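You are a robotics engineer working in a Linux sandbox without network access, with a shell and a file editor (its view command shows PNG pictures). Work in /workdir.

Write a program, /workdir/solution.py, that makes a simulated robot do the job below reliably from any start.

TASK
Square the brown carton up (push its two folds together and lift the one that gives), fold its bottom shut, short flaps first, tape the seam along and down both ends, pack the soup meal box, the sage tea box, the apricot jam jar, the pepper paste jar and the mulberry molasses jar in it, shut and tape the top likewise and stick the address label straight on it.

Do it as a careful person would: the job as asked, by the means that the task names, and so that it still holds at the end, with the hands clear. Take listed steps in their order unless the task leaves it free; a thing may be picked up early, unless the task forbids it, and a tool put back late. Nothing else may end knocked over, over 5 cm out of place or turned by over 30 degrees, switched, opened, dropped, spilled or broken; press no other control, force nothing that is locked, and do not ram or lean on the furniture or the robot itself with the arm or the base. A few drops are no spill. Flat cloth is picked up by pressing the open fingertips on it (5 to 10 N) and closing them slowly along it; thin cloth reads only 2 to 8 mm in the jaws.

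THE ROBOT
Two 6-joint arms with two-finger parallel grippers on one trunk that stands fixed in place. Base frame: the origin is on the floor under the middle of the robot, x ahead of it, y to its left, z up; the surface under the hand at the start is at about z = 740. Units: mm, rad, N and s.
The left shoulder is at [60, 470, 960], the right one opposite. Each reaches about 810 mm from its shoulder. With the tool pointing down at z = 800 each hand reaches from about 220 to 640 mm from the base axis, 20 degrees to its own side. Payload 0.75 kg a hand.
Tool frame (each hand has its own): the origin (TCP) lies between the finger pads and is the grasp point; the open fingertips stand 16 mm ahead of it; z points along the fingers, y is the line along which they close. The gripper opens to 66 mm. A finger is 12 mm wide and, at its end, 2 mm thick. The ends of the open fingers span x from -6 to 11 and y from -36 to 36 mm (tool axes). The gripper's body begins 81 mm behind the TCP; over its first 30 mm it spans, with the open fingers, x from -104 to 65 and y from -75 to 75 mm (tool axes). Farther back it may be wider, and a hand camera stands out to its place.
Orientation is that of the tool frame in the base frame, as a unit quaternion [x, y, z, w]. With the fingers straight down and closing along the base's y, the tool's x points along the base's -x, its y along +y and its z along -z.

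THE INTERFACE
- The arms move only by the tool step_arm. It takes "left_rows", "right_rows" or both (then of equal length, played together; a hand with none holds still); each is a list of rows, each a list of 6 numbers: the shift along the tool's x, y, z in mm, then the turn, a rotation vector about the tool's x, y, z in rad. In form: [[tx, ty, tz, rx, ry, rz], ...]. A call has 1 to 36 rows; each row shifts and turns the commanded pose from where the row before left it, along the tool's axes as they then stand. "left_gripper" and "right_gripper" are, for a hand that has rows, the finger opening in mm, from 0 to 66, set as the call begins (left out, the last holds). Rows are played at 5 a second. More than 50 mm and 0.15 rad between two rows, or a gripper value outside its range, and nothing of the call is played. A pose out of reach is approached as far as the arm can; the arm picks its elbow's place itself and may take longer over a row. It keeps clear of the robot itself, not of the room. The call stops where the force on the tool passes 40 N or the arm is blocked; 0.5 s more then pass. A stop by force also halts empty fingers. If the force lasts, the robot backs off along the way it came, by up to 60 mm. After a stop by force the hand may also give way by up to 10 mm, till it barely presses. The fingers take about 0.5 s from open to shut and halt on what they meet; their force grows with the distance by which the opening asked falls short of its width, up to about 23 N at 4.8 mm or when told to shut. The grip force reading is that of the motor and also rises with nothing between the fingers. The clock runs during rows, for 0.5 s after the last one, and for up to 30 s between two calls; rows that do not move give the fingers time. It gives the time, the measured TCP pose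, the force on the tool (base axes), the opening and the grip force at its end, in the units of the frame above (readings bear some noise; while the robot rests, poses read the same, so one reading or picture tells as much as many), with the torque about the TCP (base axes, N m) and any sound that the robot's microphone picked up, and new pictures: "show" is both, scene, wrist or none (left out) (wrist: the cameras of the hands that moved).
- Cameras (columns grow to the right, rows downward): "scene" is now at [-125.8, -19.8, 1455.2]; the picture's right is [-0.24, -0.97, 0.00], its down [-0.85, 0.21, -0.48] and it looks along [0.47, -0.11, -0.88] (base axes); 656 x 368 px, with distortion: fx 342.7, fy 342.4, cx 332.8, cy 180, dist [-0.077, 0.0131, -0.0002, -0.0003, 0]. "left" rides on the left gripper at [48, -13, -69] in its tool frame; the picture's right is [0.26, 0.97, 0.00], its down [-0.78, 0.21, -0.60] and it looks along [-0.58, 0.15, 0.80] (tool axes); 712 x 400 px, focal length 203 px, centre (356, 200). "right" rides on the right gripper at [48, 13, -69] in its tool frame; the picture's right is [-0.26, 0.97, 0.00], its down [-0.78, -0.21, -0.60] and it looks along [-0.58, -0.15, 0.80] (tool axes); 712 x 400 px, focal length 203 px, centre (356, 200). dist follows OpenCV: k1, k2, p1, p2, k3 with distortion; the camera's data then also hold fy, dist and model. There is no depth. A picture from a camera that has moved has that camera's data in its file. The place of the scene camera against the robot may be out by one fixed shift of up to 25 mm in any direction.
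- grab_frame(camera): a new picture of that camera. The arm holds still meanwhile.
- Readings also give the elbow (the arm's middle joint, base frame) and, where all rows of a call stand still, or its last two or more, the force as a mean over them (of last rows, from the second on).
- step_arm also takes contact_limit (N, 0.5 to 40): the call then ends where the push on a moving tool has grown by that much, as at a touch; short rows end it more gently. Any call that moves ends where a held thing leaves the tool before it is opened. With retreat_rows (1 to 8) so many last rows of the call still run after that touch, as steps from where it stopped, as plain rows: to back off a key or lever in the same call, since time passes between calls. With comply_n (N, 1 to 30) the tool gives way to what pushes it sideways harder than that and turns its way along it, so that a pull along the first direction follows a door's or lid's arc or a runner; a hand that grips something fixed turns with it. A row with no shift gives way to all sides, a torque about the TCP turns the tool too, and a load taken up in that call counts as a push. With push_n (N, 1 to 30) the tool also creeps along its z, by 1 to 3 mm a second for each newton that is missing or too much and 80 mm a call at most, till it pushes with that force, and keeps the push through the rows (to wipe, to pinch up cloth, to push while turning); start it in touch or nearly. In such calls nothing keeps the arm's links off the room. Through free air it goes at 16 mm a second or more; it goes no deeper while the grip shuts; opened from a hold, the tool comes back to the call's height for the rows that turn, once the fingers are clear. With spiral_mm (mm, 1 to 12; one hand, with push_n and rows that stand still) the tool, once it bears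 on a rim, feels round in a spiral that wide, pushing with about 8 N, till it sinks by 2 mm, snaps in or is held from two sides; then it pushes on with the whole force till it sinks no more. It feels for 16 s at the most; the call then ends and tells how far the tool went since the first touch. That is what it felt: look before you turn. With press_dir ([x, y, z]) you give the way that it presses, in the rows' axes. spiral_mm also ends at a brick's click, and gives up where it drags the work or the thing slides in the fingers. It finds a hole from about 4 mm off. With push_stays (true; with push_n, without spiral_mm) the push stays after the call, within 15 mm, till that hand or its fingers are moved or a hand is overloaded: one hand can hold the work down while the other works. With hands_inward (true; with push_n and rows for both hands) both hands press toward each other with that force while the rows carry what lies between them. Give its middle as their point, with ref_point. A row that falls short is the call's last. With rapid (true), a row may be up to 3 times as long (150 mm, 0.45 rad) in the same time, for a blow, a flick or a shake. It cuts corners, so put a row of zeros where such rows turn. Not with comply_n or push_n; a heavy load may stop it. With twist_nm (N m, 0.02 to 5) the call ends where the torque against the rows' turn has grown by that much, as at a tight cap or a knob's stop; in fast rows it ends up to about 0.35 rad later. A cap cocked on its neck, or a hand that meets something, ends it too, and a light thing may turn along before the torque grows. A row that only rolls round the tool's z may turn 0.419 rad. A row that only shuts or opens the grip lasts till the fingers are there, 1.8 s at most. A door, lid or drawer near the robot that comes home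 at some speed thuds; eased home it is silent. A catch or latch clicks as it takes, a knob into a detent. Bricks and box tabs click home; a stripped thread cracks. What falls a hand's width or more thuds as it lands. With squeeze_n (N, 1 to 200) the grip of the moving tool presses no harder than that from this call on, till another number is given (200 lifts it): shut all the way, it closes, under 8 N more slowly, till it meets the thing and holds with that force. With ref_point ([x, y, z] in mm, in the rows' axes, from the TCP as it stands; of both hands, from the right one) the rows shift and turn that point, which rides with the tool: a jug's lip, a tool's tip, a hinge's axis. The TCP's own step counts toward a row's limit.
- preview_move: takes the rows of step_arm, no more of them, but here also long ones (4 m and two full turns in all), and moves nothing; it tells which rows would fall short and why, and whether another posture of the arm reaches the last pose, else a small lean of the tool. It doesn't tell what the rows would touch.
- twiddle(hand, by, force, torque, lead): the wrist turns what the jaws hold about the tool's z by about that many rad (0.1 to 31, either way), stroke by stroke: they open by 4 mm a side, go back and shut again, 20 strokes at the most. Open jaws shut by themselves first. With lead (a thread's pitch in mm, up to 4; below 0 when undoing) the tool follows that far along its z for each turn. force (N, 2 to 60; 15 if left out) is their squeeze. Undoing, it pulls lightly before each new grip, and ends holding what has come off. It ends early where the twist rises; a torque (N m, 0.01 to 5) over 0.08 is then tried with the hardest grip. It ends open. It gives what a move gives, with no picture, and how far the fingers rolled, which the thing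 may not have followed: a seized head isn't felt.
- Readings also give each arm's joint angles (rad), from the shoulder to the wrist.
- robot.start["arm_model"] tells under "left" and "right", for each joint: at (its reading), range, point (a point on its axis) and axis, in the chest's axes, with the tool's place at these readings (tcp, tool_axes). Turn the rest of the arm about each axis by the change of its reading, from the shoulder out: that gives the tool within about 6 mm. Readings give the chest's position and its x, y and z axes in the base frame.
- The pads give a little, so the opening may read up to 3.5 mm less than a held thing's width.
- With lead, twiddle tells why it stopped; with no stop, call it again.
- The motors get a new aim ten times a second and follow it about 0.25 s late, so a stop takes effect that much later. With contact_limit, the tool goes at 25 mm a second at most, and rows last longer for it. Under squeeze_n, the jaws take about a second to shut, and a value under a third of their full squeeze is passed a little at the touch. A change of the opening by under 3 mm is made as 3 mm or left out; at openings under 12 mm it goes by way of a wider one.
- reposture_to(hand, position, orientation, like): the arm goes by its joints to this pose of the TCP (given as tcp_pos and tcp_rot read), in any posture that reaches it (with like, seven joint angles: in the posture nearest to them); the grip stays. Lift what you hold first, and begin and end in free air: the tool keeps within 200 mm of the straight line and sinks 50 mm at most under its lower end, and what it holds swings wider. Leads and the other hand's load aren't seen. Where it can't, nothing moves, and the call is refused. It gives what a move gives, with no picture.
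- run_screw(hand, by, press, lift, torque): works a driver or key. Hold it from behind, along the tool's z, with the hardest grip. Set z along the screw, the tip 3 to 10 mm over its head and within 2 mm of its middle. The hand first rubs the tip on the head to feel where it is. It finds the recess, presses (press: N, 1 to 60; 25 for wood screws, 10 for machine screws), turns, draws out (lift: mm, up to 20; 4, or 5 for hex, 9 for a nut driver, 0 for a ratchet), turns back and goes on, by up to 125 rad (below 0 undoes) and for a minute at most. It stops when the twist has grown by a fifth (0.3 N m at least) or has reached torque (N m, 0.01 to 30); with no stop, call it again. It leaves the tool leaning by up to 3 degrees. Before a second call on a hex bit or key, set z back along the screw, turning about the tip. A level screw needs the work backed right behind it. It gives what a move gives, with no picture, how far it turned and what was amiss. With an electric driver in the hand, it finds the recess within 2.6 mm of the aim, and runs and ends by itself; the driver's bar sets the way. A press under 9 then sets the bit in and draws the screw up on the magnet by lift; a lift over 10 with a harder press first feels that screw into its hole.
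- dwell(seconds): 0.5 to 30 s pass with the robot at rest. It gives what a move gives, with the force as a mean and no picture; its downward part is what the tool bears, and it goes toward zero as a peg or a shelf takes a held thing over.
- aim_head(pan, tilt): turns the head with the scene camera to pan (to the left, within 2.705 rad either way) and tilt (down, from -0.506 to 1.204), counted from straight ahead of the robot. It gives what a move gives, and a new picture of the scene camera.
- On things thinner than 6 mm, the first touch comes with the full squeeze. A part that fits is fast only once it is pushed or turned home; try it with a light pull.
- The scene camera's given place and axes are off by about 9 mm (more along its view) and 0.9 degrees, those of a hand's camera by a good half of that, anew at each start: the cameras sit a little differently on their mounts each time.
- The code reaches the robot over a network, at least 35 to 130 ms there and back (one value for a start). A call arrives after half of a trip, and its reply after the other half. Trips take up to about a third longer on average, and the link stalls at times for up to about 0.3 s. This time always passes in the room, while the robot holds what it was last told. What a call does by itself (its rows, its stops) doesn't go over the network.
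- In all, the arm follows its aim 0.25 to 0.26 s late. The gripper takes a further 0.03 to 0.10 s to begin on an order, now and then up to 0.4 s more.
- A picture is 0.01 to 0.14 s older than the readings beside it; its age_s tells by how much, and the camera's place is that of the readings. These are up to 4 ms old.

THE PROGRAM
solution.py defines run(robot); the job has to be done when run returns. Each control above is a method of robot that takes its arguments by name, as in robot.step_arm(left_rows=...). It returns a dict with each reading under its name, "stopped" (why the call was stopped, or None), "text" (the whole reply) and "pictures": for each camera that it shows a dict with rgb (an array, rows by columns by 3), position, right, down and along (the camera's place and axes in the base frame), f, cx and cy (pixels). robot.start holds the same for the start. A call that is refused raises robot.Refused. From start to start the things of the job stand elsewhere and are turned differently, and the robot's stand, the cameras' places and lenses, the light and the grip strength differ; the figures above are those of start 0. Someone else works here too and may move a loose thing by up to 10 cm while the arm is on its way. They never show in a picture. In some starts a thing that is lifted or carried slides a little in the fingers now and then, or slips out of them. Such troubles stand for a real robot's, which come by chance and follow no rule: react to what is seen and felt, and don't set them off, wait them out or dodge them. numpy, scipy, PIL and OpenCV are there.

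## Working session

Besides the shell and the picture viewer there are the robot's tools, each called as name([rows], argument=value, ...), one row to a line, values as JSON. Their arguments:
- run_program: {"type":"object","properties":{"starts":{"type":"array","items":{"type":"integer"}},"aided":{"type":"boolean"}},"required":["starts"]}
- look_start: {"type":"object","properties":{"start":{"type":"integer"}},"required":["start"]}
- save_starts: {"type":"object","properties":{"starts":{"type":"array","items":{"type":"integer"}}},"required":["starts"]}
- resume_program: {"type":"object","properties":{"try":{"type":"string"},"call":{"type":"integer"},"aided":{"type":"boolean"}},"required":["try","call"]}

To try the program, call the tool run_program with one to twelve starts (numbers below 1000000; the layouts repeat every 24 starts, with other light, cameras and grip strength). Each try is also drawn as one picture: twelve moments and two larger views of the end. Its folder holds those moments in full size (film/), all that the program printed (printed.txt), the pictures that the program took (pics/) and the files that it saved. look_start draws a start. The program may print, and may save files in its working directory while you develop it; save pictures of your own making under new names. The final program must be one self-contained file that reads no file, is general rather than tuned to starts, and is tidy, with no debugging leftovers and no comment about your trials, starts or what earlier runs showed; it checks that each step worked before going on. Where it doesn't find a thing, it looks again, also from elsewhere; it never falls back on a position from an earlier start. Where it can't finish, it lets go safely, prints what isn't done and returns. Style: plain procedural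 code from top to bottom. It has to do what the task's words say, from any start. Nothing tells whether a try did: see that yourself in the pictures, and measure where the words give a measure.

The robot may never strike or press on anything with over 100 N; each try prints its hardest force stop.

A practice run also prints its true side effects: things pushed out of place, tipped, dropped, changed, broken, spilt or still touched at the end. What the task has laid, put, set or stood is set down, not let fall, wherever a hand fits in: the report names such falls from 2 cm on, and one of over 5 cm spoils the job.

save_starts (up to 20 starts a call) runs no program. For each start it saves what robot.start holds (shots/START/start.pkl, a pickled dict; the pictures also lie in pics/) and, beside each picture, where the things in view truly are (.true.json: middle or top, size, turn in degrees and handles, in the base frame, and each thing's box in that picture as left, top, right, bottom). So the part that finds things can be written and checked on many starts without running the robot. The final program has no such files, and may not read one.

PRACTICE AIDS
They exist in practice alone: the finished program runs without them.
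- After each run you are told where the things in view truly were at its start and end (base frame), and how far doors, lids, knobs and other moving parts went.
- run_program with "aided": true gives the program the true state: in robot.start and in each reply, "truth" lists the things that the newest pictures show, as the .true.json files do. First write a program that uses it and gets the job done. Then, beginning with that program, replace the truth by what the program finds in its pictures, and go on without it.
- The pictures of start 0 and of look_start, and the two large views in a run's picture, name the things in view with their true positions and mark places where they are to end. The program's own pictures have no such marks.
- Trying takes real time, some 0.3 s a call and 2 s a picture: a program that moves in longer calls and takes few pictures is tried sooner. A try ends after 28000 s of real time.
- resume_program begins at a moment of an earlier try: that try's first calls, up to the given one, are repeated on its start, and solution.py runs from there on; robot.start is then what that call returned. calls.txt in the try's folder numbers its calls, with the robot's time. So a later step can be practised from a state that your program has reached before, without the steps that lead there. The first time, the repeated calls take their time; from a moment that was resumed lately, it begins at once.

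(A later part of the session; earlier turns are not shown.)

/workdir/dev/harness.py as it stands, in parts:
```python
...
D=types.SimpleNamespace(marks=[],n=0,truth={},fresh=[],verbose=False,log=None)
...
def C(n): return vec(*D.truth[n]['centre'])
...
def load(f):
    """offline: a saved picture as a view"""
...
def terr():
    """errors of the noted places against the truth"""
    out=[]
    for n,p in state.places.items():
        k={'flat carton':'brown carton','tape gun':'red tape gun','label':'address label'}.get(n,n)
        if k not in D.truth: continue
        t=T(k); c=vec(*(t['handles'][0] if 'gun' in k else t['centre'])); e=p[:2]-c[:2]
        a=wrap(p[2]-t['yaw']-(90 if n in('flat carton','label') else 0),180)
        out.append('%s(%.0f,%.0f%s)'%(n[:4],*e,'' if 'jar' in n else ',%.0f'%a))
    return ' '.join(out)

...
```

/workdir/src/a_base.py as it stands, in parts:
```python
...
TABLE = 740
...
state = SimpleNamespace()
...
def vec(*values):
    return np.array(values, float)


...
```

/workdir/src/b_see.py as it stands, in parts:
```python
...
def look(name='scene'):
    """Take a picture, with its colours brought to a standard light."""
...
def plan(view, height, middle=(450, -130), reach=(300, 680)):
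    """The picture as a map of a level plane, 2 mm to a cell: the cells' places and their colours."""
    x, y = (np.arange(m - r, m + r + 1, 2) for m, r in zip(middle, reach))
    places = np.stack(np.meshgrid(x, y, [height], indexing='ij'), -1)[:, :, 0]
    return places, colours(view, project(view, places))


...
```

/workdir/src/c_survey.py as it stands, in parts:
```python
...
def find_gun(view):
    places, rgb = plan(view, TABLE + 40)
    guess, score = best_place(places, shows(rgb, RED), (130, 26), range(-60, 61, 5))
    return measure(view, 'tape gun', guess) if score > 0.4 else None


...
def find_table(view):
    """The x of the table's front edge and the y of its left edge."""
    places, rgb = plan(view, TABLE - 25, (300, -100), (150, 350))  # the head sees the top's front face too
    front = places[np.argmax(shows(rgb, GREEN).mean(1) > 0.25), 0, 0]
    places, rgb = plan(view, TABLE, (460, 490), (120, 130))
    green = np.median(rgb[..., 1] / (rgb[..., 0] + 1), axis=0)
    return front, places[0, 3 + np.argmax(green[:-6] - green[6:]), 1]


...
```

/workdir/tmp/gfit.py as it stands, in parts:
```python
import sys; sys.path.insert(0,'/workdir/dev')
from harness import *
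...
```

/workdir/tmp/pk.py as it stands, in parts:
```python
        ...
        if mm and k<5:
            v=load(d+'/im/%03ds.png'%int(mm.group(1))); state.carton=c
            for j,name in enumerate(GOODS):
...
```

```bash
cd /workdir; ls runs/173_start14/pics | grep scene.png | head -8; sed -n 1,70p runs/173_start14/calls.txt | cut -c1-100 | grep -n -i "grab\|aim" | tail -5; python3 - <<'E'
import cv2,glob,numpy as np
ims=[]
for s in (12,13,14,15,16,17):
    f=sorted(glob.glob(f'runs/173_start{s}/pics/*_scene.png'))[3]
    print(f); ims.append(cv2.imread(f))
cv2.imwrite('tmp/m.png',np.vstack([np.hstack(ims[i:i+2]) for i in (0,2,4)]))
E
```

```text
000_scene.png
003_scene.png
004_scene.png
057_scene.png
076_scene.png
099_scene.png
118_scene.png
137_scene.png
47:47 54.6 s grab_frame
49:49 59.3 s grab_frame
52:52 65.3 s grab_frame
64:64 86.2 s grab_frame
68:68 92.3 s grab_frame
runs/173_start12/pics/057_scene.png
runs/173_start13/pics/057_scene.png
runs/173_start14/pics/057_scene.png
runs/173_start15/pics/057_scene.png
runs/173_start16/pics/058_scene.png
runs/173_start17/pics/057_scene.png
```

View /workdir/tmp/m.png

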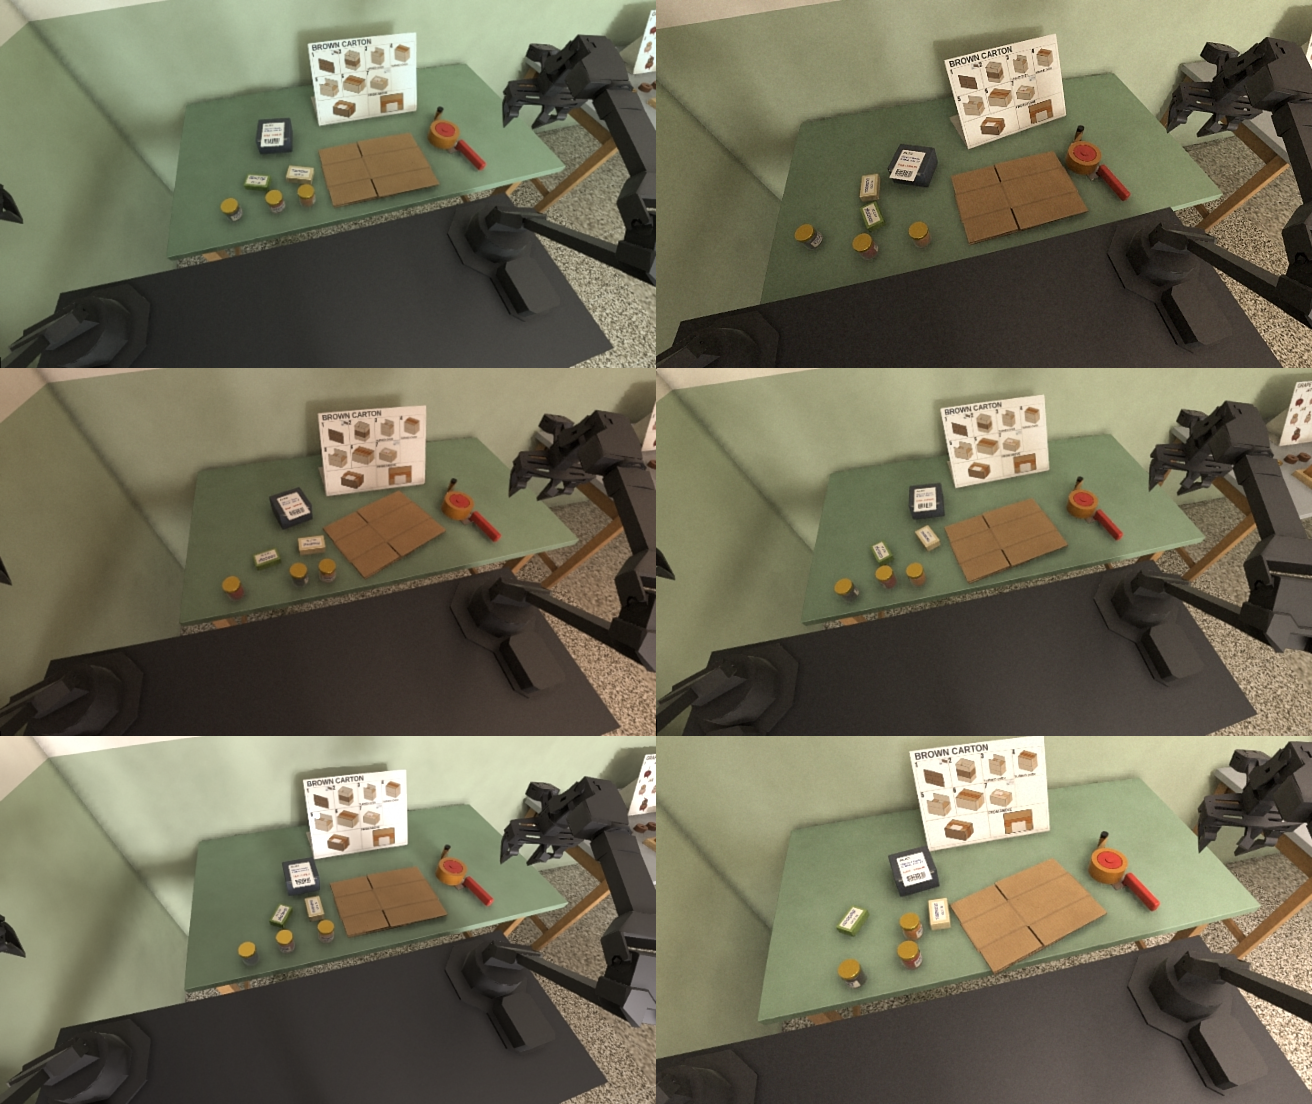

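```bash
cd /workdir; cat runs/173_start14/pics/057_scene.json | head -c 900; echo; cat > tmp/tedge.py <<'E'
import sys; sys.path.insert(0,'/workdir/dev')
from harness import *
def jload(f):
    d=json.load(open(f[:-4]+'.json'))
    if 'focal_px' in d: pass
    return d
# harness runs: the survey picture = first scene picture after the calibration
seen={}
for r in sorted(glob.glob('/workdir/runs/1[4-7]*/log.txt'),reverse=True):
    s=r.split('/')[3].split('start')[1]
    if s in seen: continue
    L=[l for l in open(r) if l.startswith('== calibrate')]
    if not L: continue
    n=int(L[0].split()[-1])
    f=r[:-7]+'im/%03ds.png'%(n+1)
    if os.path.exists(f): seen[s]=f
def edge(view):
    places, rgb = plan(view, TABLE, (460, 450), (120, 220))
    green = np.median(rgb[..., 1] / (rgb[..., 0] + 1), axis=0)
    d=green[:-6] - green[6:]
    k=np.argmax(d); y=places[0,3:-3,1]
    second=d[np.abs(y-y[k])>25].max()
    return y[k],d[k],second
for s,f in sorted(seen.items(),key=lambda a:int(a[0])%24):
    v=load(f)
    g=C('red tape gun')[1] if 'red tape gun' in D.truth else np.nan
    e=edge(v)
    print(s,int(s)%24,'ref %.0f'%(g+1006),'old',find_table(v),'new %.0f d %.3f second %.3f'%e)
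E
python3 tmp/tedge.py
```

```text
{"position": [-113.6, -23.7, 1467.4], "right": [-0.2457, -0.9693, 0.0], "down": [-0.7774, 0.1971, -0.5974], "along": [0.579, -0.1468, -0.802], "f": 269.0, "cx": 332.8, "cy": 180.0, "fy": 268.8, "dist": [-0.077, 0.0131, -0.0002, -0.0003, 0], "model": "radial", "age_s": 0.115}
72 0 ref 400 old (np.int64(234), np.int64(394)) new 394 d 0.074 second 0.009
48 0 ref 400 old (np.int64(232), np.int64(402)) new 402 d 0.071 second 0.006
24 0 ref 400 old (np.int64(228), np.int64(402)) new 402 d 0.048 second 0.008
73 1 ref 500 old (np.int64(226), np.int64(488)) new 488 d 0.210 second 0.006
49 1 ref 500 old (np.int64(222), np.int64(494)) new 494 d 0.054 second 0.007
289 1 ref 500 old (np.int64(226), np.int64(494)) new 494 d 0.068 second 0.008
25 1 ref 500 old (np.int64(230), np.int64(498)) new 498 d 0.064 second 0.042
74 2 ref 500 old (np.int64(304), np.int64(490)) new 280 d 0.077 second 0.074
50 2 ref 500 old (np.int64(304), np.int64(486)) new 274 d 0.074 second 0.070
314 2 ref 500 old (np.int64(304), np.int64(488)) new 488 d 0.084 second 0.063
26 2 ref 500 old (np.int64(302), np.int64(490)) new 282 d 0.085 second 0.059
75 3 ref 450 old (np.int64(252), np.int64(456)) new 236 d 0.072 second 0.066
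51 3 ref 450 old (np.int64(252), np.int64(460)) new 460 d 0.050 second 0.048
27 3 ref 450 old (np.int64(258), np.int64(456)) new 456 d 0.172 second 0.044
76 4 ref 500 old (np.int64(232), np.int64(500)) new 500 d 0.081 second 0.006
52 4 ref 500 old (np.int64(234), np.int64(496)) new 496 d 0.051 second 0.011
28 4 ref 500 old (np.int64(234), np.int64(496)) new 496 d 0.071 second 0.011
77 5 ref 450 old (np.int64(258), np.int64(446)) new 446 d 0.083 second 0.006
53 5 ref 450 old (np.int64(256), np.int64(452)) new 452 d 0.062 second 0.007
269 5 ref 450 old (np.int64(254), np.int64(450)) new 450 d 0.064 second 0.005
29 5 ref 450 old (np.int64(254), np.int64(448)) new 448 d 0.044 second 0.012
78 6 ref 450 old (np.int64(262), np.int64(454)) new 454 d 0.062 second 0.010
54 6 ref 450 old (np.int64(258), np.int64(446)) new 446 d 0.042 second 0.010
30 6 ref 450 old (np.int64(260), np.int64(450)) new 450 d 0.056 second 0.008
6 6 ref 450 old (np.int64(258), np.int64(452)) new 452 d 0.079 second 0.007
79 7 ref 400 old (np.int64(228), np.int64(398)) new 398 d 0.079 second 0.006
55 7 ref 400 old (np.int64(232), np.int64(394)) new 394 d 0.069 second 0.005
31 7 ref 400 old (np.int64(234), np.int64(394)) new 394 d 0.086 second 0.008
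7 7 ref 400 old (np.int64(228), np.int64(398)) new 398 d 0.074 second 0.006
80 8 ref 500 old (np.int64(260), np.int64(502)) new 502 d 0.065 second 0.009
56 8 ref 500 old (np.int64(258), np.int64(500)) new 500 d 0.052 second 0.011
32 8 ref 500 old (np.int64(258), np.int64(500)) new 500 d 0.055 second 0.022
8 8 ref 500 old (np.int64(260), np.int64(500)) new 500 d 0.066 second 0.006
81 9 ref 550 old (np.int64(258), np.int64(548)) new 272 d 0.103 second 0.059
57 9 ref 550 old (np.int64(258), np.int64(548)) new 272 d 0.110 second 0.058
33 9 ref 550 old (np.int64(258), np.int64(550)) new 272 d 0.096 second 0.094
9 9 ref 550 old (np.int64(258), np.int64(548)) new 272 d 0.119 second 0.074
82 10 ref 450 old (np.int64(256), np.int64(452)) new 452 d 0.121 second 0.006
58 10 ref 450 old (np.int64(256), np.int64(452)) new 452 d 0.057 second 0.006
34 10 ref 450 old (np.int64(258), np.int64(448)) new 448 d 0.071 second 0.007
10 10 ref 450 old (np.int64(260), np.int64(448)) new 448 d 0.076 second 0.009
83 11 ref 500 old (np.int64(222), np.int64(514)) new 514 d 0.073 second 0.062
59 11 ref 500 old (np.int64(228), np.int64(496)) new 496 d 0.055 second 0.053
11 11 ref 500 old (np.int64(226), np.int64(514)) new 514 d 0.068 second 0.067
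```

```bash
cd /workdir; python3 - <<'E'
s=open('tmp/tedge.py').read()
a=s.index('def edge'); 
s=s[:a]+'''def edge(view):
    places, rgb = plan(view, TABLE, (550, 450), (220, 240))
    green = rgb[..., 1] / (rgb[..., 0] + 1)
    d=np.median(green[:, :-6] - green[:, 6:],axis=0)
    k=np.argmax(d); y=places[0,3:-3,1]
    second=d[np.abs(y-y[k])>25].max()
    return y[k],d[k],second
out=[]
for s,f in sorted(seen.items(),key=lambda a:int(a[0])%24):
    v=load(f)
    g=C('red tape gun')[1] if 'red tape gun' in D.truth else np.nan
    e=edge(v)
    out.append('%s:%+.0f(%.0f/%.0f)'%(s,e[0]-g-1006,e[1]*1000,e[2]*1000))
print(' '.join(out))
def jview(f):
    d=json.load(open(f[:-4]+'.json'))
    class R:
        def grab_frame(s,camera): return dict(text='',pictures={'scene':dict(d,rgb=cv2.imread(f)[:,:,::-1])})
    state.robot=R(); state.gains={}; state.errors={'scene':np.zeros(7)}
    m.call=lambda name,**k: R().grab_frame('scene')
    return look()
for s in range(12,18):
    f=sorted(glob.glob(f'/workdir/runs/173_start{s}/pics/*_scene.png'))[3]
    v=jview(f); print(s,edge(v),find_table(v),find_gun(v))
'''
open('tmp/tedge.py','w').write(s)
E
python3 tmp/tedge.py
```

```text
72:-6(77/7) 48:+0(80/4) 24:+2(53/5) 73:-10(206/5) 49:-4(92/5) 289:-8(68/6) 25:-2(81/4) 74:-10(67/6) 50:-14(64/6) 314:-12(75/7) 26:-12(71/11) 75:+8(77/6) 51:+10(48/6) 27:+4(198/8) 76:+0(82/4) 52:-4(77/11) 28:-6(66/4) 77:-4(83/4) 53:+4(82/4) 269:+0(70/3) 29:+0(63/7) 78:+2(60/9) 54:-6(56/8) 30:+0(63/4) 6:+2(87/6) 79:-4(81/5) 55:-6(85/3) 31:-8(97/6) 7:-2(82/3) 80:+2(78/3) 56:+0(55/6) 32:+2(63/11) 8:+2(66/3) 81:+0(70/5) 57:-2(73/5) 33:-2(54/4) 9:-4(78/3) 82:+2(159/5) 58:-2(57/5) 34:-4(74/5) 10:-2(98/10) 83:+14(71/5) 59:-4(56/5) 11:+14(71/4)
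12 (np.int64(376), np.float32(0.0692004), np.float32(0.0055559874)) (np.int64(260), np.int64(376)) [ 377.3 -660.8    9.7]
13 (np.int64(500), np.float32(0.06911504), np.float32(0.0063796043)) (np.int64(184), np.int64(504)) [ 284.5 -525.8   10.3]
14 (np.int64(328), np.float32(0.041235685), np.float32(0.007498741)) (np.int64(248), np.int64(558)) [ 350.2 -697.1    7.1]
15 (np.int64(442), np.float32(0.07059026), np.float32(0.0067481995)) (np.int64(272), np.int64(442)) [ 382.9 -591.6    8.6]
16 (np.int64(336), np.float32(0.17508495), np.float32(0.0047158003)) (np.int64(256), np.int64(586)) [ 370.5 -699.8    9.5]
17 (np.int64(434), np.float32(0.063144326), np.float32(0.005255103)) (np.int64(250), np.int64(436)) [ 365.9 -596.2    9.9]
```

```bash
cd /workdir; cat src/e_erect.py
```

```text
# ---------------------------------------------------------------- setting the carton up

def drag_flat_carton():
    """Slide the flat carton under the fingertips of both hands to where they have room at its folds."""
    def over(hand, hold, part, height=0):
        point = placed(vec(*hold[:2], TABLE + 12 + height), *place + part * (goal - place))
        return tip_at(point, facing(heading(point - shoulder(hand)), hold[2]))

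    def hold_for(hand, ys, share):
        for hold in itertools.product((0, -40, -90, 40), ys, (15, 25, 35, 45, 0)):
            way = [over(hand, hold, 0, 70)] + [over(hand, hold, part) for part in (0, share / 2, share)]
            if reachable(hand, way) and min(clearance(hull(pose, 0), ['flat carton']) for pose in way) > 12:
                return hold
        return None

    def pulling(hand, part):
        pull = unit(over(hand, holds[hand], part + 0.01)[0] - over(hand, holds[hand], part)[0])
        return pressing(hand, over(hand, holds[hand], part, heights[hand]), 2.5 * pull + vec(0, 0, -7))

    gun = state.places['tape gun']
    goal, both = vec(max(320, gun[0] - 70), gun[1] + 433, 0), {'left': (70, 30), 'right': (-200, -160)}
    for _ in range(6):
        park('left', 'right')
        place, heights = find_anywhere('flat carton', find_flat_carton), {}
        if (np.abs(place - goal) < (15, 15, 5)).all():
            return place
        for share, spots in ((1, both), (0.5, both), (0.5, {'right': (-74,)}), (0.5, {'left': (-74,)})):
            holds = {hand: hold_for(hand, ys, share) for hand, ys in spots.items()}
            if all(holds.values()):
                break
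        else:
            break
        for hand, hold in holds.items():
            travel(hand, over(hand, hold, 0, 70))
            set_grip(hand, 0)
            heights[hand] = touch_down(hand, over(hand, hold, 0))
        move({hand: [pulling(hand, part) for part in np.linspace(0, share, 8)] for hand in holds}, step=8)
        move({hand: [raised(pose_now(hand), height) for height in (10, 70)] for hand in holds}, step=12)
    raise Trouble('the flat carton cannot be slid into place')


def fold_aim(hand, place, level, lean, angle, force=0, off=0):
    """A hand's aim at its fold of the lying carton, whose short walls stand at this angle and bear this force.

    The left hand is a stop on the table; the right one has the upper edge of its fingertips in the fold's
    notch. The carton is let slide to the right as it rises.
    """
    bending = np.interp(angle, (2, 5, 20), (-3, 0, 4)) * (force > 0)
    push = force * vec(0, cos(angle), -sin(angle)) + bending * vec(0, sin(angle), cos(angle))
    if hand == 'left':
        axes, tip = facing(-90, np.interp(angle, (40, 90), (35, 44)), -90), TIP
        point, push = vec(0, 113 + off, level), vec(0, -push[1], -2 - 0.4 * push[1])
    else:
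        axes, tip = facing(90, np.interp(angle, (40, 130), (lean, 0))), (-6, 0, 16)
        point = vec(0, -111 - 150 * cos(angle) - off, level + 2 + 150 * sin(angle))
    frame, slide = rot_z(place[2]), vec(0, np.interp(angle, (15, 50), (0, 50)), 0)
    return pressing(hand, tip_at(placed(point - slide, *place), frame @ axes, tip), frame @ push, tip)


def square_up():
    """Push the folds together, lift the right one and bend the walls past square, for they spring back."""
    def aim(hand, *stage):
        return fold_aim(hand, place, level[hand], lean, *stage)

    def push(hands, *stages):
        move({hand: [aim(hand, *stage) for stage in stages] for hand in hands}, step=6)

    lean = 36
    for _ in range(5):
        place, level = drag_flat_carton(), dict.fromkeys(SIDE, TABLE)
        for hand in SIDE:
            travel(hand, raised(aim(hand, 2, 0, 16), 70))
            set_grip(hand, 0 if hand == 'left' else 66)
            level[hand] += touch_down(hand, aim(hand, 2, 0, 16))
        push(SIDE, (2, 1, 12), (2, 1), (2, 10), (10, 10), (12, 20), (15, 20), (25, 13), (40, 9))
        span = np.linalg.norm(backed(pose_now('left'), -16)[0] - backed(pose_now('right'), -16)[0])
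        note('span', span); peek()
        if 348 < span < 364:
            break
        if span > 360:  # the carton has tilted as a whole
            push(SIDE, (25, 9), (12, 9), (8, 2), (8, 0, 25))
        lean += 3 if span > 360 else -3
        move({hand: backed(pose_now(hand), 80) for hand in SIDE}, step=15)
    else:
        raise Trouble('the flat carton does not open')
    push(SIDE, (50, 9), (60, 10), (70, 12), (80, 15), (93, 17))
    go('left', [raised(aim('left', 93, 0, off), height) for off, height in ((22, 6), (90, 110))], step=15)
    park('left')
    push(['right'], (100, 16), (110, 13), (120, 10), (130, 8), (138, 8))
    call('dwell', seconds=20)
    push(['right'], *((angle, 3) for angle in (130, 120, 110, 100)))
    nudge('right', (0, -20, 50))
    park('right')
    del state.things['flat carton']
    state.carton = place - 55 * rot_z(place[2])[:, 1]
    skew, _ = locate_carton(LYING)
    if abs(skew) > 12:
        raise Trouble('the carton does not stay square')


def stand_up(rim, x, y):
    """Take the lying carton by its upper near flap and stand it on its far end, with that flap's hinge at rim."""
    def holding(hinge, yaw, pitch, back=35):
        return backed((hinge, rot_z(yaw) @ rot_y(pitch) @ facing(10, 90, -90)), back)

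    for _ in range(3):
        yaw, start = state.carton[2], placed(vec(-50.5, 0, TABLE + 155), *state.carton)
        before = raised(holding(start, yaw, 25, 130), 60)
        travel('right', before)
        set_grip('right', 66)
        go('right', [raised(holding(start, yaw, 25, back), -12) for back in (120, 35)], step=15)
        go('right', holding(start, yaw, 25), step=4, wait=3, grip=0); peek()
        if opening('right') > 1.5:
            break
        set_grip('right', 66)
        go('right', [holding(start, yaw, 25, 120), before], step=15)
        park('right')
        locate_carton(LYING, OPEN, SHUT if rim == TOP_RIM else OPEN)
    else:
        raise Trouble('the carton cannot be taken by its flap')
    end = vec(x + 77, y, rim)
    state.load['right'] = 1, (0, 0, 90)
    go('right', [holding(start + vec(20, 0, 40), yaw, 35), holding(vec(end[0] - 70, start[1], 970), yaw, 55),
                 holding(vec(end[0] - 25, start[1], max(960, rim + 75)), yaw, 80),
                 holding(end + vec(0, 0, 50), 0, 96)], step=15); peek()
    go('right', [holding(end + vec(0, 0, 20), 0, 96), holding(end + vec(0, 0, -2), 0, 92)], step=6); peek()
    state.load['right'] = NO_LOAD
    set_grip('right', 66)
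    go('right', backed(state.aim['right'], 90))
    state.carton, state.carton_line = vec(x, y, 0), x
    note_carton(rim + 77)
    park('right')


def turn_over():
    """Press both hands on the ends of the carton, whose taped bottom is up, and roll it away onto its side."""
    locate_carton(BOTTOM_RIM, SHUT)
    place = state.carton
    start = placed(vec(-48, 0, 0), *place)

    def aim(hand, tilt, height, off=0, force=0, pitch=84):
        s, part = SIDE[hand], sin(tilt)
        frame = rot_z((1 - part) * place[2])
        middle = start + part * (vec(400, -190, 0) - start) + vec(0, 0, TABLE + 148 * cos(tilt) + 126 * sin(tilt) + height)
        axes = frame @ rot_x(s * (90 - pitch)) @ rot_y(15 + tilt) @ facing(-90 * s, 90)
        return pressing(hand, tip_at(middle + s * (113.5 + off) * frame[:, 1], axes), -s * force * frame[:, 1])

    def both(*stages, **options):
        move({hand: [aim(hand, *stage) for stage in stages] for hand in SIDE}, **options)

    for hand in SIDE:
        travel(hand, aim(hand, 0, 130, 57, 0, 60))
        set_grip(hand, 36)
    both((0, 0, 32), step=20)
    both((0, 0), (0, 0, 0, 12), step=5); peek()
    both(*((tilt, 25, 0, 12) for tilt in range(0, 41, 10)), step=10, turn=0.07); peek()
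    both(*((tilt, 25, 0, 12) for tilt in range(50, 91, 10)), step=10, turn=0.07); peek()
    both((90, -6, 0, 12), (90, -6), (90, -6, 37), step=6); peek()
    both((90, 134, 77, 0, 60))
    state.carton = vec(378, -190, 0)
    note_carton(TABLE + 160, 50)
    park('left', 'right')
    locate_carton(LYING, OPEN, SHUT)


def slide_carton(hands, rim, y, flaps):
    """Slide the standing carton straight onto its line at y: one hand pushes an end wall, or two hold both."""
    start, goal = state.carton, vec(state.carton_line if len(hands) > 1 else state.carton[0], y, 0)

    def aim(hand, part, off=0, force=0):
        s, place = SIDE[hand], start + part * (goal - start)
        pose = tip_at(placed(vec(0, s * (113 + off), rim - 46), *place), facing(place[2] - 90 * s, 70))
        return pressing(hand, pose, rot_z(place[2]) @ vec(0, -s * force, 0))

    for hand in hands:
        travel(hand, raised(aim(hand, 0, 95), 40))
        set_grip(hand, 66)
    move({hand: [aim(hand, 0, 60), aim(hand, 0, 10)] for hand in hands}, step=15)
    move({hand: [aim(hand, part, 0, 8 if len(hands) > 1 else 2) for part in np.linspace(0, 1, 6)] for hand in hands}, step=8)
    move({hand: [aim(hand, 1, 60), raised(aim(hand, 1, 95), 40)] for hand in hands}, step=15)
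    state.carton = goal
    note_carton(rim + 40, 70)
    park(*hands)
    locate_carton(rim, flaps, loose=10)


def straighten_carton(rim, flaps):
    """Bring the standing carton back to its place if it has been knocked."""
    locate_carton(rim, flaps)
    for _ in range(2):
        if (np.abs(state.carton - (state.carton_line, -188, 0)) > (22, 30, 7)).any():
            slide_carton(SIDE, rim, -188, flaps)
```

```bash
cd /workdir; cat src/g_gun.py; cat src/h_pack.py
```

```text
# ---------------------------------------------------------------- handling the tape gun

# The gun's frame lies in the middle of its handle: x points to its head, z along the roller's axle.
ROLLER = vec(232, -33.5, 0)
GUN_PARTS = ((prism(circle(55, -24), 48) + vec(126, 24.5, 0), TAPE),
             (prism(circle(36, -25)[1:9], 1) + vec(126, 24.5, 0), RED),
             (prism(oblong((-57.5, 56), (-9.6, 9.6), -14), 28), RED))
HANDLE = prism(oblong((-64, 65), (-10.5, 10.5), -14), 28)
GUN_WEIGHT = 2.9
GUN_UP = vec(380, -480, 1200), facing(0, 17)


class Dropped(Trouble):
    """The tape gun has slipped out of the fingers."""


def move_gun(way, left_way=None, **options):
    """Move the right hand, which holds the gun, and with it the left one if that has a way too."""
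    stop = opening('right') > 12 and move({'right': way, 'left': left_way} if left_way else {'right': way}, **options)
    if opening('right') < 12:
        raise Dropped('the tape gun has slipped out of the fingers')
    if stop:
        raise Trouble('the tape gun has run into something')


def gun_arc(middle, yaw, tilt=0, pull=0, lean=(0, 0), roll=0, length=235):
    """Poses that raise the gun's handle from this tilt till the gun, turning between the fingers, hangs on its head.

    On the way the head is pulled back along the table, and the fingers' lean goes from one angle to the other.
    """
    def grip(angle):
        head = vec(243 * cos(tilt) - pull * min(1, (angle - tilt) / 40), 0, 2 - 243 * sin(tilt))
        return middle + rot_z(yaw) @ (head + length * vec(-cos(angle), 0, sin(angle)))

    return [(grip(angle), facing(yaw, np.interp(angle, (tilt, 95), lean), roll)) for angle in np.linspace(tilt, 95, 20)]


def working_arc(place, slid=0):
    """The arc that leaves the gun in the hand as it is used; slid is how far it hangs lower than it should."""
    pull = max(0, np.linalg.norm(place[:2] - shoulder('right')[:2]) - 370)
    return gun_arc(vec(*place[:2], TABLE + 30), place[2], 0, pull + slid, (15, 24), 0, 235 + slid)


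def tip_gun_over(grip):
    """Lean a gun that stands on the rim of its roll till it will settle on its side."""
    leaned = [(grip[0] + 25 * side * grip[1][:, 1], grip[1] @ rot_x(42 * side)) for side in (1, -1)]
    leaned = [pose for pose in leaned if reachable('right', [grip, pose, backed(pose, 130)], joints_now('right'))]
    go('right', max(leaned, key=lambda pose: clearance(hull(pose)), default=grip), step=5, turn=0.06)


def raise_gun(arc):
    """Take the handle lightly, lead it along an arc and grip it hard; tells if the fingers found it."""
    go('right', backed(arc[0], 40), step=20)
    settle('right')
    go('right', arc[0], step=8, contact_limit=20)
    go('right', state.aim['right'], wait=8, grip=0, squeeze_n=10)
    if not 17 < opening('right') < 42:
        set_grip('right', 66, squeeze_n=200)
        go('right', backed(state.aim['right'], 130))
        return False
    state.load['right'] = GUN_WEIGHT, (0, 0, 0)
    state.things.pop('tape gun', None)
    move_gun(arc[1:], step=15)
    set_grip('right', 0, squeeze_n=200)
    return True


def lower_gun(arc):
    """Stand the hanging gun on its head, lower its handle along an arc and let go."""
    move_gun(raised(arc[-1], 35), step=25, turn=0.06)
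    move_gun(arc[::-1], step=12)
    state.load['right'] = NO_LOAD
    if opening('right') > 29:
        tip_gun_over(arc[0])
    set_grip('right', 66)
    go('right', backed(state.aim['right'], 120))


def take_gun():
    for _ in range(5):
        was = state.places['tape gun']
        travel('right', backed(working_arc(was)[0], 130))
        set_grip('right', 66)
        place = find_gun(look('right'))
        if place is None:
            raise Dropped('the tape gun is not where it lay')
        note_place('tape gun', place)
        if np.linalg.norm(place[:2] - was[:2]) < 20 and raise_gun(working_arc(place)):
            move_gun([raised(state.aim['right'], 35), GUN_UP], step=22, turn=0.06)
            state.gun = vec(-3, 3, 17)
            return measure_gun()
    raise Trouble('the tape gun cannot be picked up')


def put_gun_back():
    move_gun(GUN_UP, step=25, turn=0.06)
    measure_gun()
    lower_gun(working_arc(state.gun_home, max(0, state.gun[1] - 8)))
    note_place('tape gun', state.gun_home)
    park('right')


def gun_seat(x, z, pitch, lean=0):
    """The middle of the gun's handle and the gun's axes, in the tool."""
    return vec(x, 0, z), rot_y(pitch - 90) @ rot_z(lean)


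def measure_gun(carton=None):
    """Note how the gun sits between the fingers and, given the carton's faces, how far ahead the hand sees the seam."""
    def model(figures):
        middle, axes = gun_seat(*figures[:4])
        parts = [(view, position + (middle + faces @ axes.T) @ tool.T, colour) for faces, colour in GUN_PARTS]
        return parts if carton is None else parts + [(view, carton + vec(*figures[4:], 0), CARD)]

    def merit(result):
        return result[1] * shows(view.shot.rgb[silhouette(view, model(result[0])[0][1]) > 0], TAPE).sum()

    view, (position, tool) = look('right'), pose_now('right')
    figures, share = max((fit(model, (*state.gun + vec(0, 0, more), 0, 0, 0), (2.5, 5, 4, 2, 7, 7), (14, 7, 4, 3))
                          for more in (0, -6, 6, 18)), key=merit)
    note('      gun', figures.round(1), '%.2f' % share)
    if opening('right') < 12:
        raise Dropped('the tape gun has slipped out of the fingers')
    if share < 0.2:
        raise Trouble('the tape gun is not in the hand as it should be')
    state.gun, state.seam_ahead = figures[:3], figures[4]
    middle, axes = gun_seat(*state.gun)
    state.load['right'] = GUN_WEIGHT, middle + axes @ vec(115, 10, 0)


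def views_round_carton():
    views = [look()]
    for hand, stands in (('right', ((250, -330, -400), (400, -300, -200), (340, -660, -480), (560, -520, -430))),
                         ('left', ((290, 110, 0), (500, 150, -50)))):
        for x, y, target in stands:
            travel(hand, looking(hand, vec(x, y, 1140), vec(x / 2 + 260, target, TABLE), vec(450 - x, 0, 0)))
            views.append(look(hand))
        park(hand)
    return views


def locate_fallen_gun(views):
    """The middle of the gun's handle, its yaw and its tilt, and whether the roll's red hub is up."""
    def posed(points, x, y, z, yaw, tilt):
        return placed(points @ rot_y(tilt).T, x, y, yaw) + vec(0, 0, z)

    def backing(votes, points):
        return ndimage.map_coordinates(votes, ((points + middles[:, None] - cells[0, 0, 0]) / 7).T, order=0, cval=-5).mean(0)

    def scores(yaw, tilt, side):
        return (backing(red, posed(np.linspace((-58, 0, 0), (58, 0, 0), 9), 0, 0, 0, yaw, tilt))
                + 0.5 * backing(roll, posed(circle(30, 0) + vec(126, 24.5 * side, 0), 0, 0, 0, yaw, tilt))
                - abs(tilt) / 100 - (middles[:, 2] - TABLE) / 300)

    # Each view votes on each cell of the room: for the handle, for the roll, or for empty space.
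    cells = np.stack(np.mgrid[130:760:7, -850:380:7, TABLE + 5:TABLE + 290:7], -1)
    red, roll = np.zeros((2, *cells.shape[:3]))
    for view in views:
        rgb = colours(view, project(view, cells.reshape(-1, cells.shape[2], 3))).reshape(cells.shape)
        red += shows(rgb, RED) - 1.5 * (shows(rgb, GREEN) | shows(rgb, PAPER))
        roll += (shows(rgb, RED) | shows(rgb, TAPE)) - 1.0 * shows(rgb, GREEN)
    middles = cells[red > 1.9]
    if len(middles) < 20:
        raise Trouble('the tape gun is nowhere to be seen')
    yaw, tilt, side = max(itertools.product(range(0, 360, 10), range(-50, 51, 10), (1, -1)), key=lambda a: scores(*a).max())
    pose, share = fit(lambda f: [(view, posed(HANDLE, *f), RED) for view in views],
                      (*middles[scores(yaw, tilt, side).argmax()], yaw, tilt), (10, 10, 10, 8, 8), (6, 4, 3))
    hub = posed(circle(14, 25)[None] + vec(126, 25, 0), *pose)
    hub = np.sort([shows(colours(view, project(view, hub)), RED).mean() for view in views])[-3:].mean()
    note('      fallen', len(middles), yaw, tilt, side, pose.round(), 'share %.2f hub %.2f' % (share, hub))
    return pose[:3], wrap(pose[3]), pose[4], hub > 0.6


def lifting_arcs(middle, yaw, tilt):
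    """The arcs within reach that raise the fallen gun, best first, each with the hand's roll."""
    inward, arcs = unit((shoulder('right') - middle) * (1, 1, 0)), []
    for ahead, lean, cant, pull, drift, roll in itertools.product(
            (0, 30), (0, 35, -35), range(-30, 31, 15), range(0, 301, 100), (0, 90, 180), (0, 180)):
        arc = gun_arc(middle + rot_z(yaw) @ rot_y(tilt) @ vec(ahead, 0, 0), yaw, tilt, pull, (lean, 0), roll)
        arc = [(position + drift * inward * part ** 3, axes @ rot_x(cant * (1 - part)))
               for (position, axes), part in zip(arc, np.linspace(0, 1, len(arc)))]
        if reachable('right', [backed(arc[0], 100)] + arc + [raised(arc[-1], 40)]):
            room = min(15, *(clearance(hull(pose, 50)) for pose in [backed(arc[0], 60)] + arc[::2]))
            arcs.append((2 * ahead + abs(lean) + 8 * abs(cant) + pull / 3 + drift - 30 * room, arc, roll))
    return [(arc, roll) for _, arc, roll in sorted(arcs, key=lambda entry: entry[0])]


def righting_ways(middle, yaw, tilt, face_up):
    """Arcs up, ways through the air and arcs down that lay the fallen gun face up on the right."""
    spot, aloft = vec(400, min(-520, state.carton[1] - 280), TABLE + 45), vec(200, -400, 1190)
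    for (up, roll), turn in itertools.product(lifting_arcs(middle, yaw, tilt), (0, -35, 35)):
        down = gun_arc(spot - rot_z(turn) @ vec(100, 0, 0), turn, 0, 0, (15, 35), roll + 180 * (not face_up))
        ends = [inverse('right', raised(arc[-1], 40)) for arc in (up, down)]
        direct = [forward('right', joints) for joints in np.linspace(*ends, 19)]
        for detour in (0, 0.25, 0.5, 0.75):
            way = [shifted(pose, detour * sin(10 * k) ** 0.7 * (aloft - pose[0])) for k, pose in enumerate(direct)]
            if reachable('right', up[-1:] + way + down[::-1]):
                yield up, way, down


def hanging_room(way):
    """How much room, up to what it needs, the hanging gun has at each pose of a way."""
    return [min(5, clearance(position + np.vstack([circle(80, -125), circle(45, -240)]))) for position, _ in way]


def lies_ready(middle, yaw, tilt, face_up):
    """Whether the gun lies so that it can be taken as usual."""
    return (face_up and abs(tilt) < 10 and abs(yaw) < 45 and middle[1] < state.carton[1] - 200
            and reachable('right', working_arc(vec(*middle[:2], yaw))))


def retrieve_gun(rim):
    """Pick the fallen gun up, however it lies, and lay it down where it can be taken as usual."""
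    state.things.pop('tape gun', None)
    for _ in range(7):
        for hand in SIDE:
            state.load[hand] = NO_LOAD
            go(hand, pose_now(hand), wait=3, grip=66, squeeze_n=200)
            if clearance(hull(pose_now(hand))) < 150:
                go(hand, backed(raised(pose_now(hand), 20), 50), step=15)
            park(hand)
        locate_carton(rim, FOLDED)
        lying = locate_fallen_gun(views_round_carton())
        if lies_ready(*lying):
            return note_place('tape gun', (*lying[0][:2], lying[1]))
        ways = list(itertools.islice(righting_ways(*lying), 40))
        if not ways:
            break
        up, way, down = max(ways, key=lambda ways: sum(hanging_room(ways[1])))
        travel('right', backed(up[0], 100))
        set_grip('right', 50)
        with contextlib.suppress(Trouble):
            if raise_gun(up):
                move_gun(way, step=22, turn=0.06)
                lower_gun(down)
    raise Trouble('the fallen tape gun cannot be picked up')


# ---------------------------------------------------------------- packing

FLOOR = TABLE + 7
# Where each of the goods goes down into the carton, where it is set down, and the yaw of the hand.
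STOWAGE = {'soup meal box': ((0, -45), (0, -64, FLOOR), -90), 'sage tea box': ((0, -45), (0, -64, FLOOR + 28), -90),
           'apricot jam jar': ((0, 55), (0, 80, FLOOR), 90), 'pepper paste jar': ((28, 20), (40, 23, FLOOR), 0),
           'mulberry molasses jar': ((-29, 20), (-30, 22, FLOOR), 180)}


def stow(name, pitch):
    """Carry what the left hand holds into the carton; tells if it stayed in the fingers till it was over the carton."""
    def held(x, y, floor):
        return holding_pose(name, *placed(vec(x, y, floor), *state.carton), state.carton[2] + yaw, pitch)

    entry, (x, y, floor), yaw = STOWAGE[name]
    if not carry('left', name, held(entry[0], entry[1] + 15, TOP_RIM)):
        return False
    go('left', held(*entry, TOP_RIM + 8), step=15)
    settle('left')
    if is_holding('left', name) and not go('left', [held(*entry, floor + 18), held(x, y, floor + 16)], step=8):
        go('left', held(x, y, floor - 3), step=4, contact_limit=8); peek()
    state.load['left'] = NO_LOAD
    set_grip('left', 62)
    go('left', [raised(state.aim['left'], 40), held(entry[0], entry[1] + 15, TOP_RIM + 50)], step=15)
    return True


def is_packed(name):
    """Whether the top of one of the goods shows at its place in the carton."""
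    x, y, floor = STOWAGE[name][1]
    _, rgb = plan(look(), floor + GOODS[name][2], placed(vec(x, y, 0), *state.carton)[:2], (20, 20))
    return (shows(rgb, GOLD) if name in JARS else shows(rgb, PALE) | shows(rgb, SAGE)).mean() > 0.1


def pack(name):
    """Put one of the goods into the open carton."""
    for _ in range(8):
        pitch = pick_up('left', name, [packing_pitch(name)])
        if pitch is None:
            park('left')
            make_way(name)
            continue
        stowed = stow(name, pitch)
        state.load['left'] = NO_LOAD
        park('left')
        locate_carton(TOP_RIM, SPREAD, loose=10)
        if stowed and (is_packed(name) or not find_again(name)):
            del state.things[name]
            return review_goods()
    raise Trouble(f'the {name} cannot be packed')
```

```bash
cd /workdir; python3 - <<'E'
import re
p='src/c_survey.py'; s=open(p).read()
s=s.replace("""    places, rgb = plan(view, TABLE, (460, 490), (120, 130))
    green = np.median(rgb[..., 1] / (rgb[..., 0] + 1), axis=0)
    return front, places[0, 3 + np.argmax(green[:-6] - green[6:]), 1]
""","""    places, rgb = plan(view, TABLE, (550, 440), (220, 220))
    green = rgb[..., 1] / (rgb[..., 0] + 1)
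    return front, places[0, 3 + np.argmax(np.median(green[:, :-6] - green[:, 6:], axis=0)), 1]
""")
open(p,'w').write(s)
p='src/e_erect.py'; s=open(p).read()
s=s.replace("""    goal, both = vec(max(320, gun[0] - 70), gun[1] + 433, 0), {'left': (70, 30), 'right': (-200, -160)}
""","""    goal, both = vec(max(320, gun[0] - 70), max(-210, gun[1] + 433), 0), {'left': (70, 30), 'right': (-200, -160)}
""")
open(p,'w').write(s)
E
cat tmp/gfit.py; python3 tmp/gfit.py; cat src/g_tape.py
```

```text
import sys; sys.path.insert(0,'/workdir/dev')
from harness import *
import main
from types import SimpleNamespace as NS
np.set_printoptions(precision=2)
def view_of(n,gain=None):
    rgb=cv2.GaussianBlur(np.float32(cv2.imread('runs/173_start12/pics/%s.png'%n)[:,:,::-1]),(0,0),0.7); j=json.load(open('runs/173_start12/pics/%s.json'%n))
    j=j.get('camera',j)
    ax=np.column_stack([unit(vec(-0.259,0.966,0)),unit(vec(-0.776,-0.208,-0.596)),unit(vec(-0.576,-0.154,0.803))])
    sh=NS(name='right',rgb=rgb,focal=vec(j['f'],j['f']),centre=vec(j['cx'],j['cy']),lens=(0,0))
    g=np.float32(TABLE_COLOUR/np.median(rgb[150:200,20:120].reshape(-1,3),0)) if gain is None else gain
    sh.rgb*=g; restore_red(sh.rgb)
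    return NS(shot=sh,position=vec(48,13,-69),axes=ax,focal=sh.focal),g
g=None; ims=[]
for n in ('619_right','629_right','634_right','640_right'):
    view,g=view_of(n,g)
    def model(f):
        middle,axes=gun_seat(*f[:4]); return [(view,middle+faces@axes.T,c) for faces,c in GUN_PARTS]
    print(n)
    best=None
    for more,lean,sp in ((0,0,2),(0,0,5),(0,7,2),(0,-7,2),(6,0,5),(-6,0,5)):
        f,s=fit(model,(-2,3,17+more,lean),(2.5,5,4,sp),(14,7,4,3)); print('  ',more,lean,sp,f,round(s,2))
        if best is None or s>best[1]: best=f,s
    im=bgr(view)
    for _,faces,_c in model(best[0]):
        for face in project(view,faces): cv2.polylines(im,[np.int32(face)],True,(0,255,255))
    ims.append(im[:,250:520])
sheet(ims,4,1.1)
619_right
   0 0 2 [-5.32  3.16 17.78  0.95] 0.59
   0 0 5 [-5.35  3.16 17.79  0.94] 0.59
   0 7 2 [-5.79  2.14 19.38  1.96] 0.42
   0 -7 2 [-5.48  1.94 17.31  0.56] 0.5
   6 0 5 [-5.29  2.13 20.32  1.3 ] 0.38
   -6 0 5 [-5.45  2.   17.85  0.69] 0.49
629_right
   0 0 2 [-5.49  5.14 18.33  0.1 ] 0.33
   0 0 5 [-5.5   5.21 18.3   0.12] 0.35
   0 7 2 [-5.3   4.62 19.33  1.79] 0.36
   0 -7 2 [-5.64  4.03 17.67 -0.34] 0.36
   6 0 5 [-5.63  4.36 20.97  0.76] 0.28
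   -6 0 5 [-4.79 10.39 17.14  1.  ] 0.45
634_right
   0 0 2 [-3.5   4.21 17.02 -3.86] 0.26
   0 0 5 [-4.09  4.39 17.4  -3.88] 0.26
   0 7 2 [-3.65  4.23 17.41 -1.75] 0.14
   0 -7 2 [-4.88  9.74 15.93 -5.28] 0.3
   6 0 5 [-8.07  3.18 21.3  -3.72] 0.2
   -6 0 5 [ 2.27  2.8  13.03 -3.16] 0.26
640_right
   0 0 2 [-1.86  4.68 16.36 -2.7 ] 0.32
   0 0 5 [-1.96  4.76 16.44 -2.74] 0.28
   0 7 2 [ 1.29  5.97 13.68 -1.78] 0.27
   0 -7 2 [-6.55  7.28 17.72 -4.65] 0.29
   6 0 5 [-4.68  4.95 18.37 -2.81] 0.28
   -6 0 5 [ 1.61  3.08 13.48 -1.92] 0.26


# ---------------------------------------------------------------- taping

def gun_aim(rim, along, height, lean, across=0, give=0, force=(0, 0)):
    """The right hand's aim that has the roller at a place by the seam, pushing to the right and up with a force.

    along counts from the carton's middle to the right, and the handle leans that way. Under load the gun
    leans by up to 8 degrees more or less than the hand: that is give.
    """
    frame, (middle, axes) = rot_z(state.carton[2]), gun_seat(*state.gun)
    turned = rot_x(-give)
    roller = turned @ (middle + axes @ ROLLER)
    tool = frame @ rot_x(lean) @ rot_y(90) @ (turned @ axes).T
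    pose = tip_at(placed(vec(state.seam_ahead + across, -along, rim + height), *state.carton), tool, roller)
    if lean < 20 and not reachable('right', [raised(pose, 5)], room=0):
        return gun_aim(rim, along, height, lean + 1, across, give, force)
    return pressing('right', pose, frame @ vec(0, -force[0], force[1]), roller)


def hold_pose(rim, angle=90, off=6, radius=30):
    """The left hand's pose with its fingertips on the near flap."""
    left = np.clip(np.linalg.norm(state.carton[:2] - shoulder('left')[:2]) - 695, 45, 75)
    return flap_aim('left', rim, NEAR, angle, radius, facing(-38, 50), off, shift=(0, left, 0), tip=(0, 20, 16))


def hold_shut(rim, angle):
    """Press the near flap down from this angle with the left hand, which also keeps the carton in place."""
    travel('left', backed(hold_pose(rim, angle, 25), 70))
    set_grip('left', 40)
    go('left', hold_pose(rim, angle, 25), step=15)
    hold = hold_pose(rim)
    go('left', [pressing('left', hold_pose(rim, a), vec(0, 0, -2)) for a in np.linspace(angle, 90, 5)]
       + [pressing('left', hold, vec(0, 0, -18))], step=5)
    return hold


def lift_off(hold):
    go('left', [raised(hold, 10), backed(raised(hold, 25), 70)], step=15)
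    park('left')


def lead_gun(rim, hold, *stages, step=6):
    """Move the gun while the left hand, at hold, presses the carton down and bears the push on its ends."""
    pushes = [stage[5][0] if len(stage) > 5 else 0 for stage in stages]
    holds = [pressing('left', hold, rot_z(state.carton[2]) @ vec(0, 0.7 * push, -18)) for push in pushes]
    state.sounds = ''
    move_gun([gun_aim(rim, *stage) for stage in stages], holds, step=step, turn=0.04)
    return state.sounds


def line_up(rim, hold, far, *stages):
    """Take the gun through free air, and see where it then hangs by the carton, whose far flap has this angle."""
    lead_gun(rim, hold, *stages, step=12)
    measure_gun(placed(carton_faces(rim, (90, 90, far, 90), SHUT if rim == TOP_RIM else OPEN, 0), *state.carton))


def tape_seam(rim):
    """Roll the tape up the left end, along the seam and down the right end, and cut it there."""
    _, angles = locate_carton(rim, FOLDED)
    hold = hold_shut(rim, angles[NEAR])
    locate_carton(rim, vec(90, 90, angles[FAR], 90))
    lead_gun(rim, hold, (150, 110, 30, 25), (-100, 100, 35, 25), (-150, 70, 35, 10), (-150, 0, 22), step=22)
    for across, push in ((-3, 5.5), (-9, 7), (3, 7)):
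        line_up(rim, hold, angles[FAR], (-142, -42, 11))
        if 'rip' in lead_gun(rim, hold, (-138, -42, 10, across), *[(-125, -42, 8, across, 6, (push, 0))] * 4,
                             (-125, -4, 12, across, 6, (5.5, 0)), (-138, 0, 16, across, 2)):
            break
    line_up(rim, hold, angles[FAR], (-134, 35, 22, 10), (-130, 76, 26, 22))
    lead_gun(rim, hold, (-98, 76, 26, 22), *((-98, 14 + 76 * cos(a), 26, 76 - 76 * sin(a)) for a in (52, 65, 78, 90)))
    lead_gun(rim, hold, (-98, 15, 26, -2, 5, (0, -7)))
    lead_gun(rim, hold, (0, 15, 26, -4, 6, (1.5, -7)), (104, 15, 44, -7, 6, (1.5, -7)))
    middle = hold_pose(rim, radius=90, off=9)
    go('left', [raised(hold, 12), raised(middle, 12), middle], step=8)
    hold, depth = middle, -50 if rim == BOTTOM_RIM else -46
    lead_gun(rim, hold, (104, 15, 44, -7, 6, (0, -7)))
    lead_gun(rim, hold, (108, 20, 48, -7, 2), (142, 14, 55, -7))
    for across in (-7, -13, -1):
        line_up(rim, hold, 90, (142, -13, 55))
        if 'rip' in lead_gun(rim, hold, (138, -13, 55, across), *[(125, -13, 55, across, -6, (-5.5, 0))] * 2,
                             *((125, height, 55, across, -6, (-7, 0)) for height in (-35, depth))):
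            break
        lead_gun(rim, hold, (142, depth, 55))
    for lean in (47, 42, 38, 34, 30, 26):
        if lead_gun(rim, hold, (125, depth, lean, across, -6, (-6, 0))).strip().endswith('snap'):
            break
    lead_gun(rim, hold, (150, depth, lean, across, -3), (200, 80, 25), step=15)
    lift_off(hold)


def end_view(hand, rim):
    """A picture of the end wall on a hand's side."""
    s = SIDE[hand]
    target = placed(vec(0, 113 * s, rim - 30), *state.carton)
    poses = [looking(hand, target + vec(x, y * s, z), target, vec(0, -s, 1))
             for z in (110, 150, 200) for y in (150, 120) for x in (-30, -70)]
    travel(hand, next((pose for pose in poses if reachable(hand, [pose]) and clearance(hull(pose)) > 15), poses[-1]))
    set_grip(hand, 66)
    view = look(hand)
    park(hand)
    return view


def is_taped(rim):
    """Whether the cameras see tape all along the seam and down both ends."""
    def covers(view, start, end):
        line = np.linspace(start, end, int(np.linalg.norm(vec(*start) - end) / 5) + 1)
        spots = placed(np.array([line + vec(x, 0, 0) for x in (-10, 0, 10)]), *state.carton)
        taped = shows(colours(view, project(view, spots)), TAPE).any(0)
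        note('      taped', ''.join('.#'[int(t)] for t in taped))
        return np.convolve(taped, np.ones(3), 'valid').all()

    locate_carton(rim, SHUT)
    return covers(look(), (0, -110, rim + 4), (0, 110, rim + 4)) and all(
        covers(end_view(hand, rim), (0, 114 * s, rim - 3), (0, 114 * s, rim - 58)) for hand, s in SIDE.items())


def tape(rim):
    """Tape the carton's upper end and lay the gun back."""
    taped = False
    for _ in range(6):
        try:
            straighten_carton(rim, FOLDED)
            take_gun()
            if not taped:
                tape_seam(rim)
            put_gun_back()
            if is_taped(rim):
                return straighten_carton(rim, FOLDED)
            taped = False
        except Dropped:
            retrieve_gun(rim)
            taped = is_taped(rim)
    raise Trouble('the tape does not stick')
```

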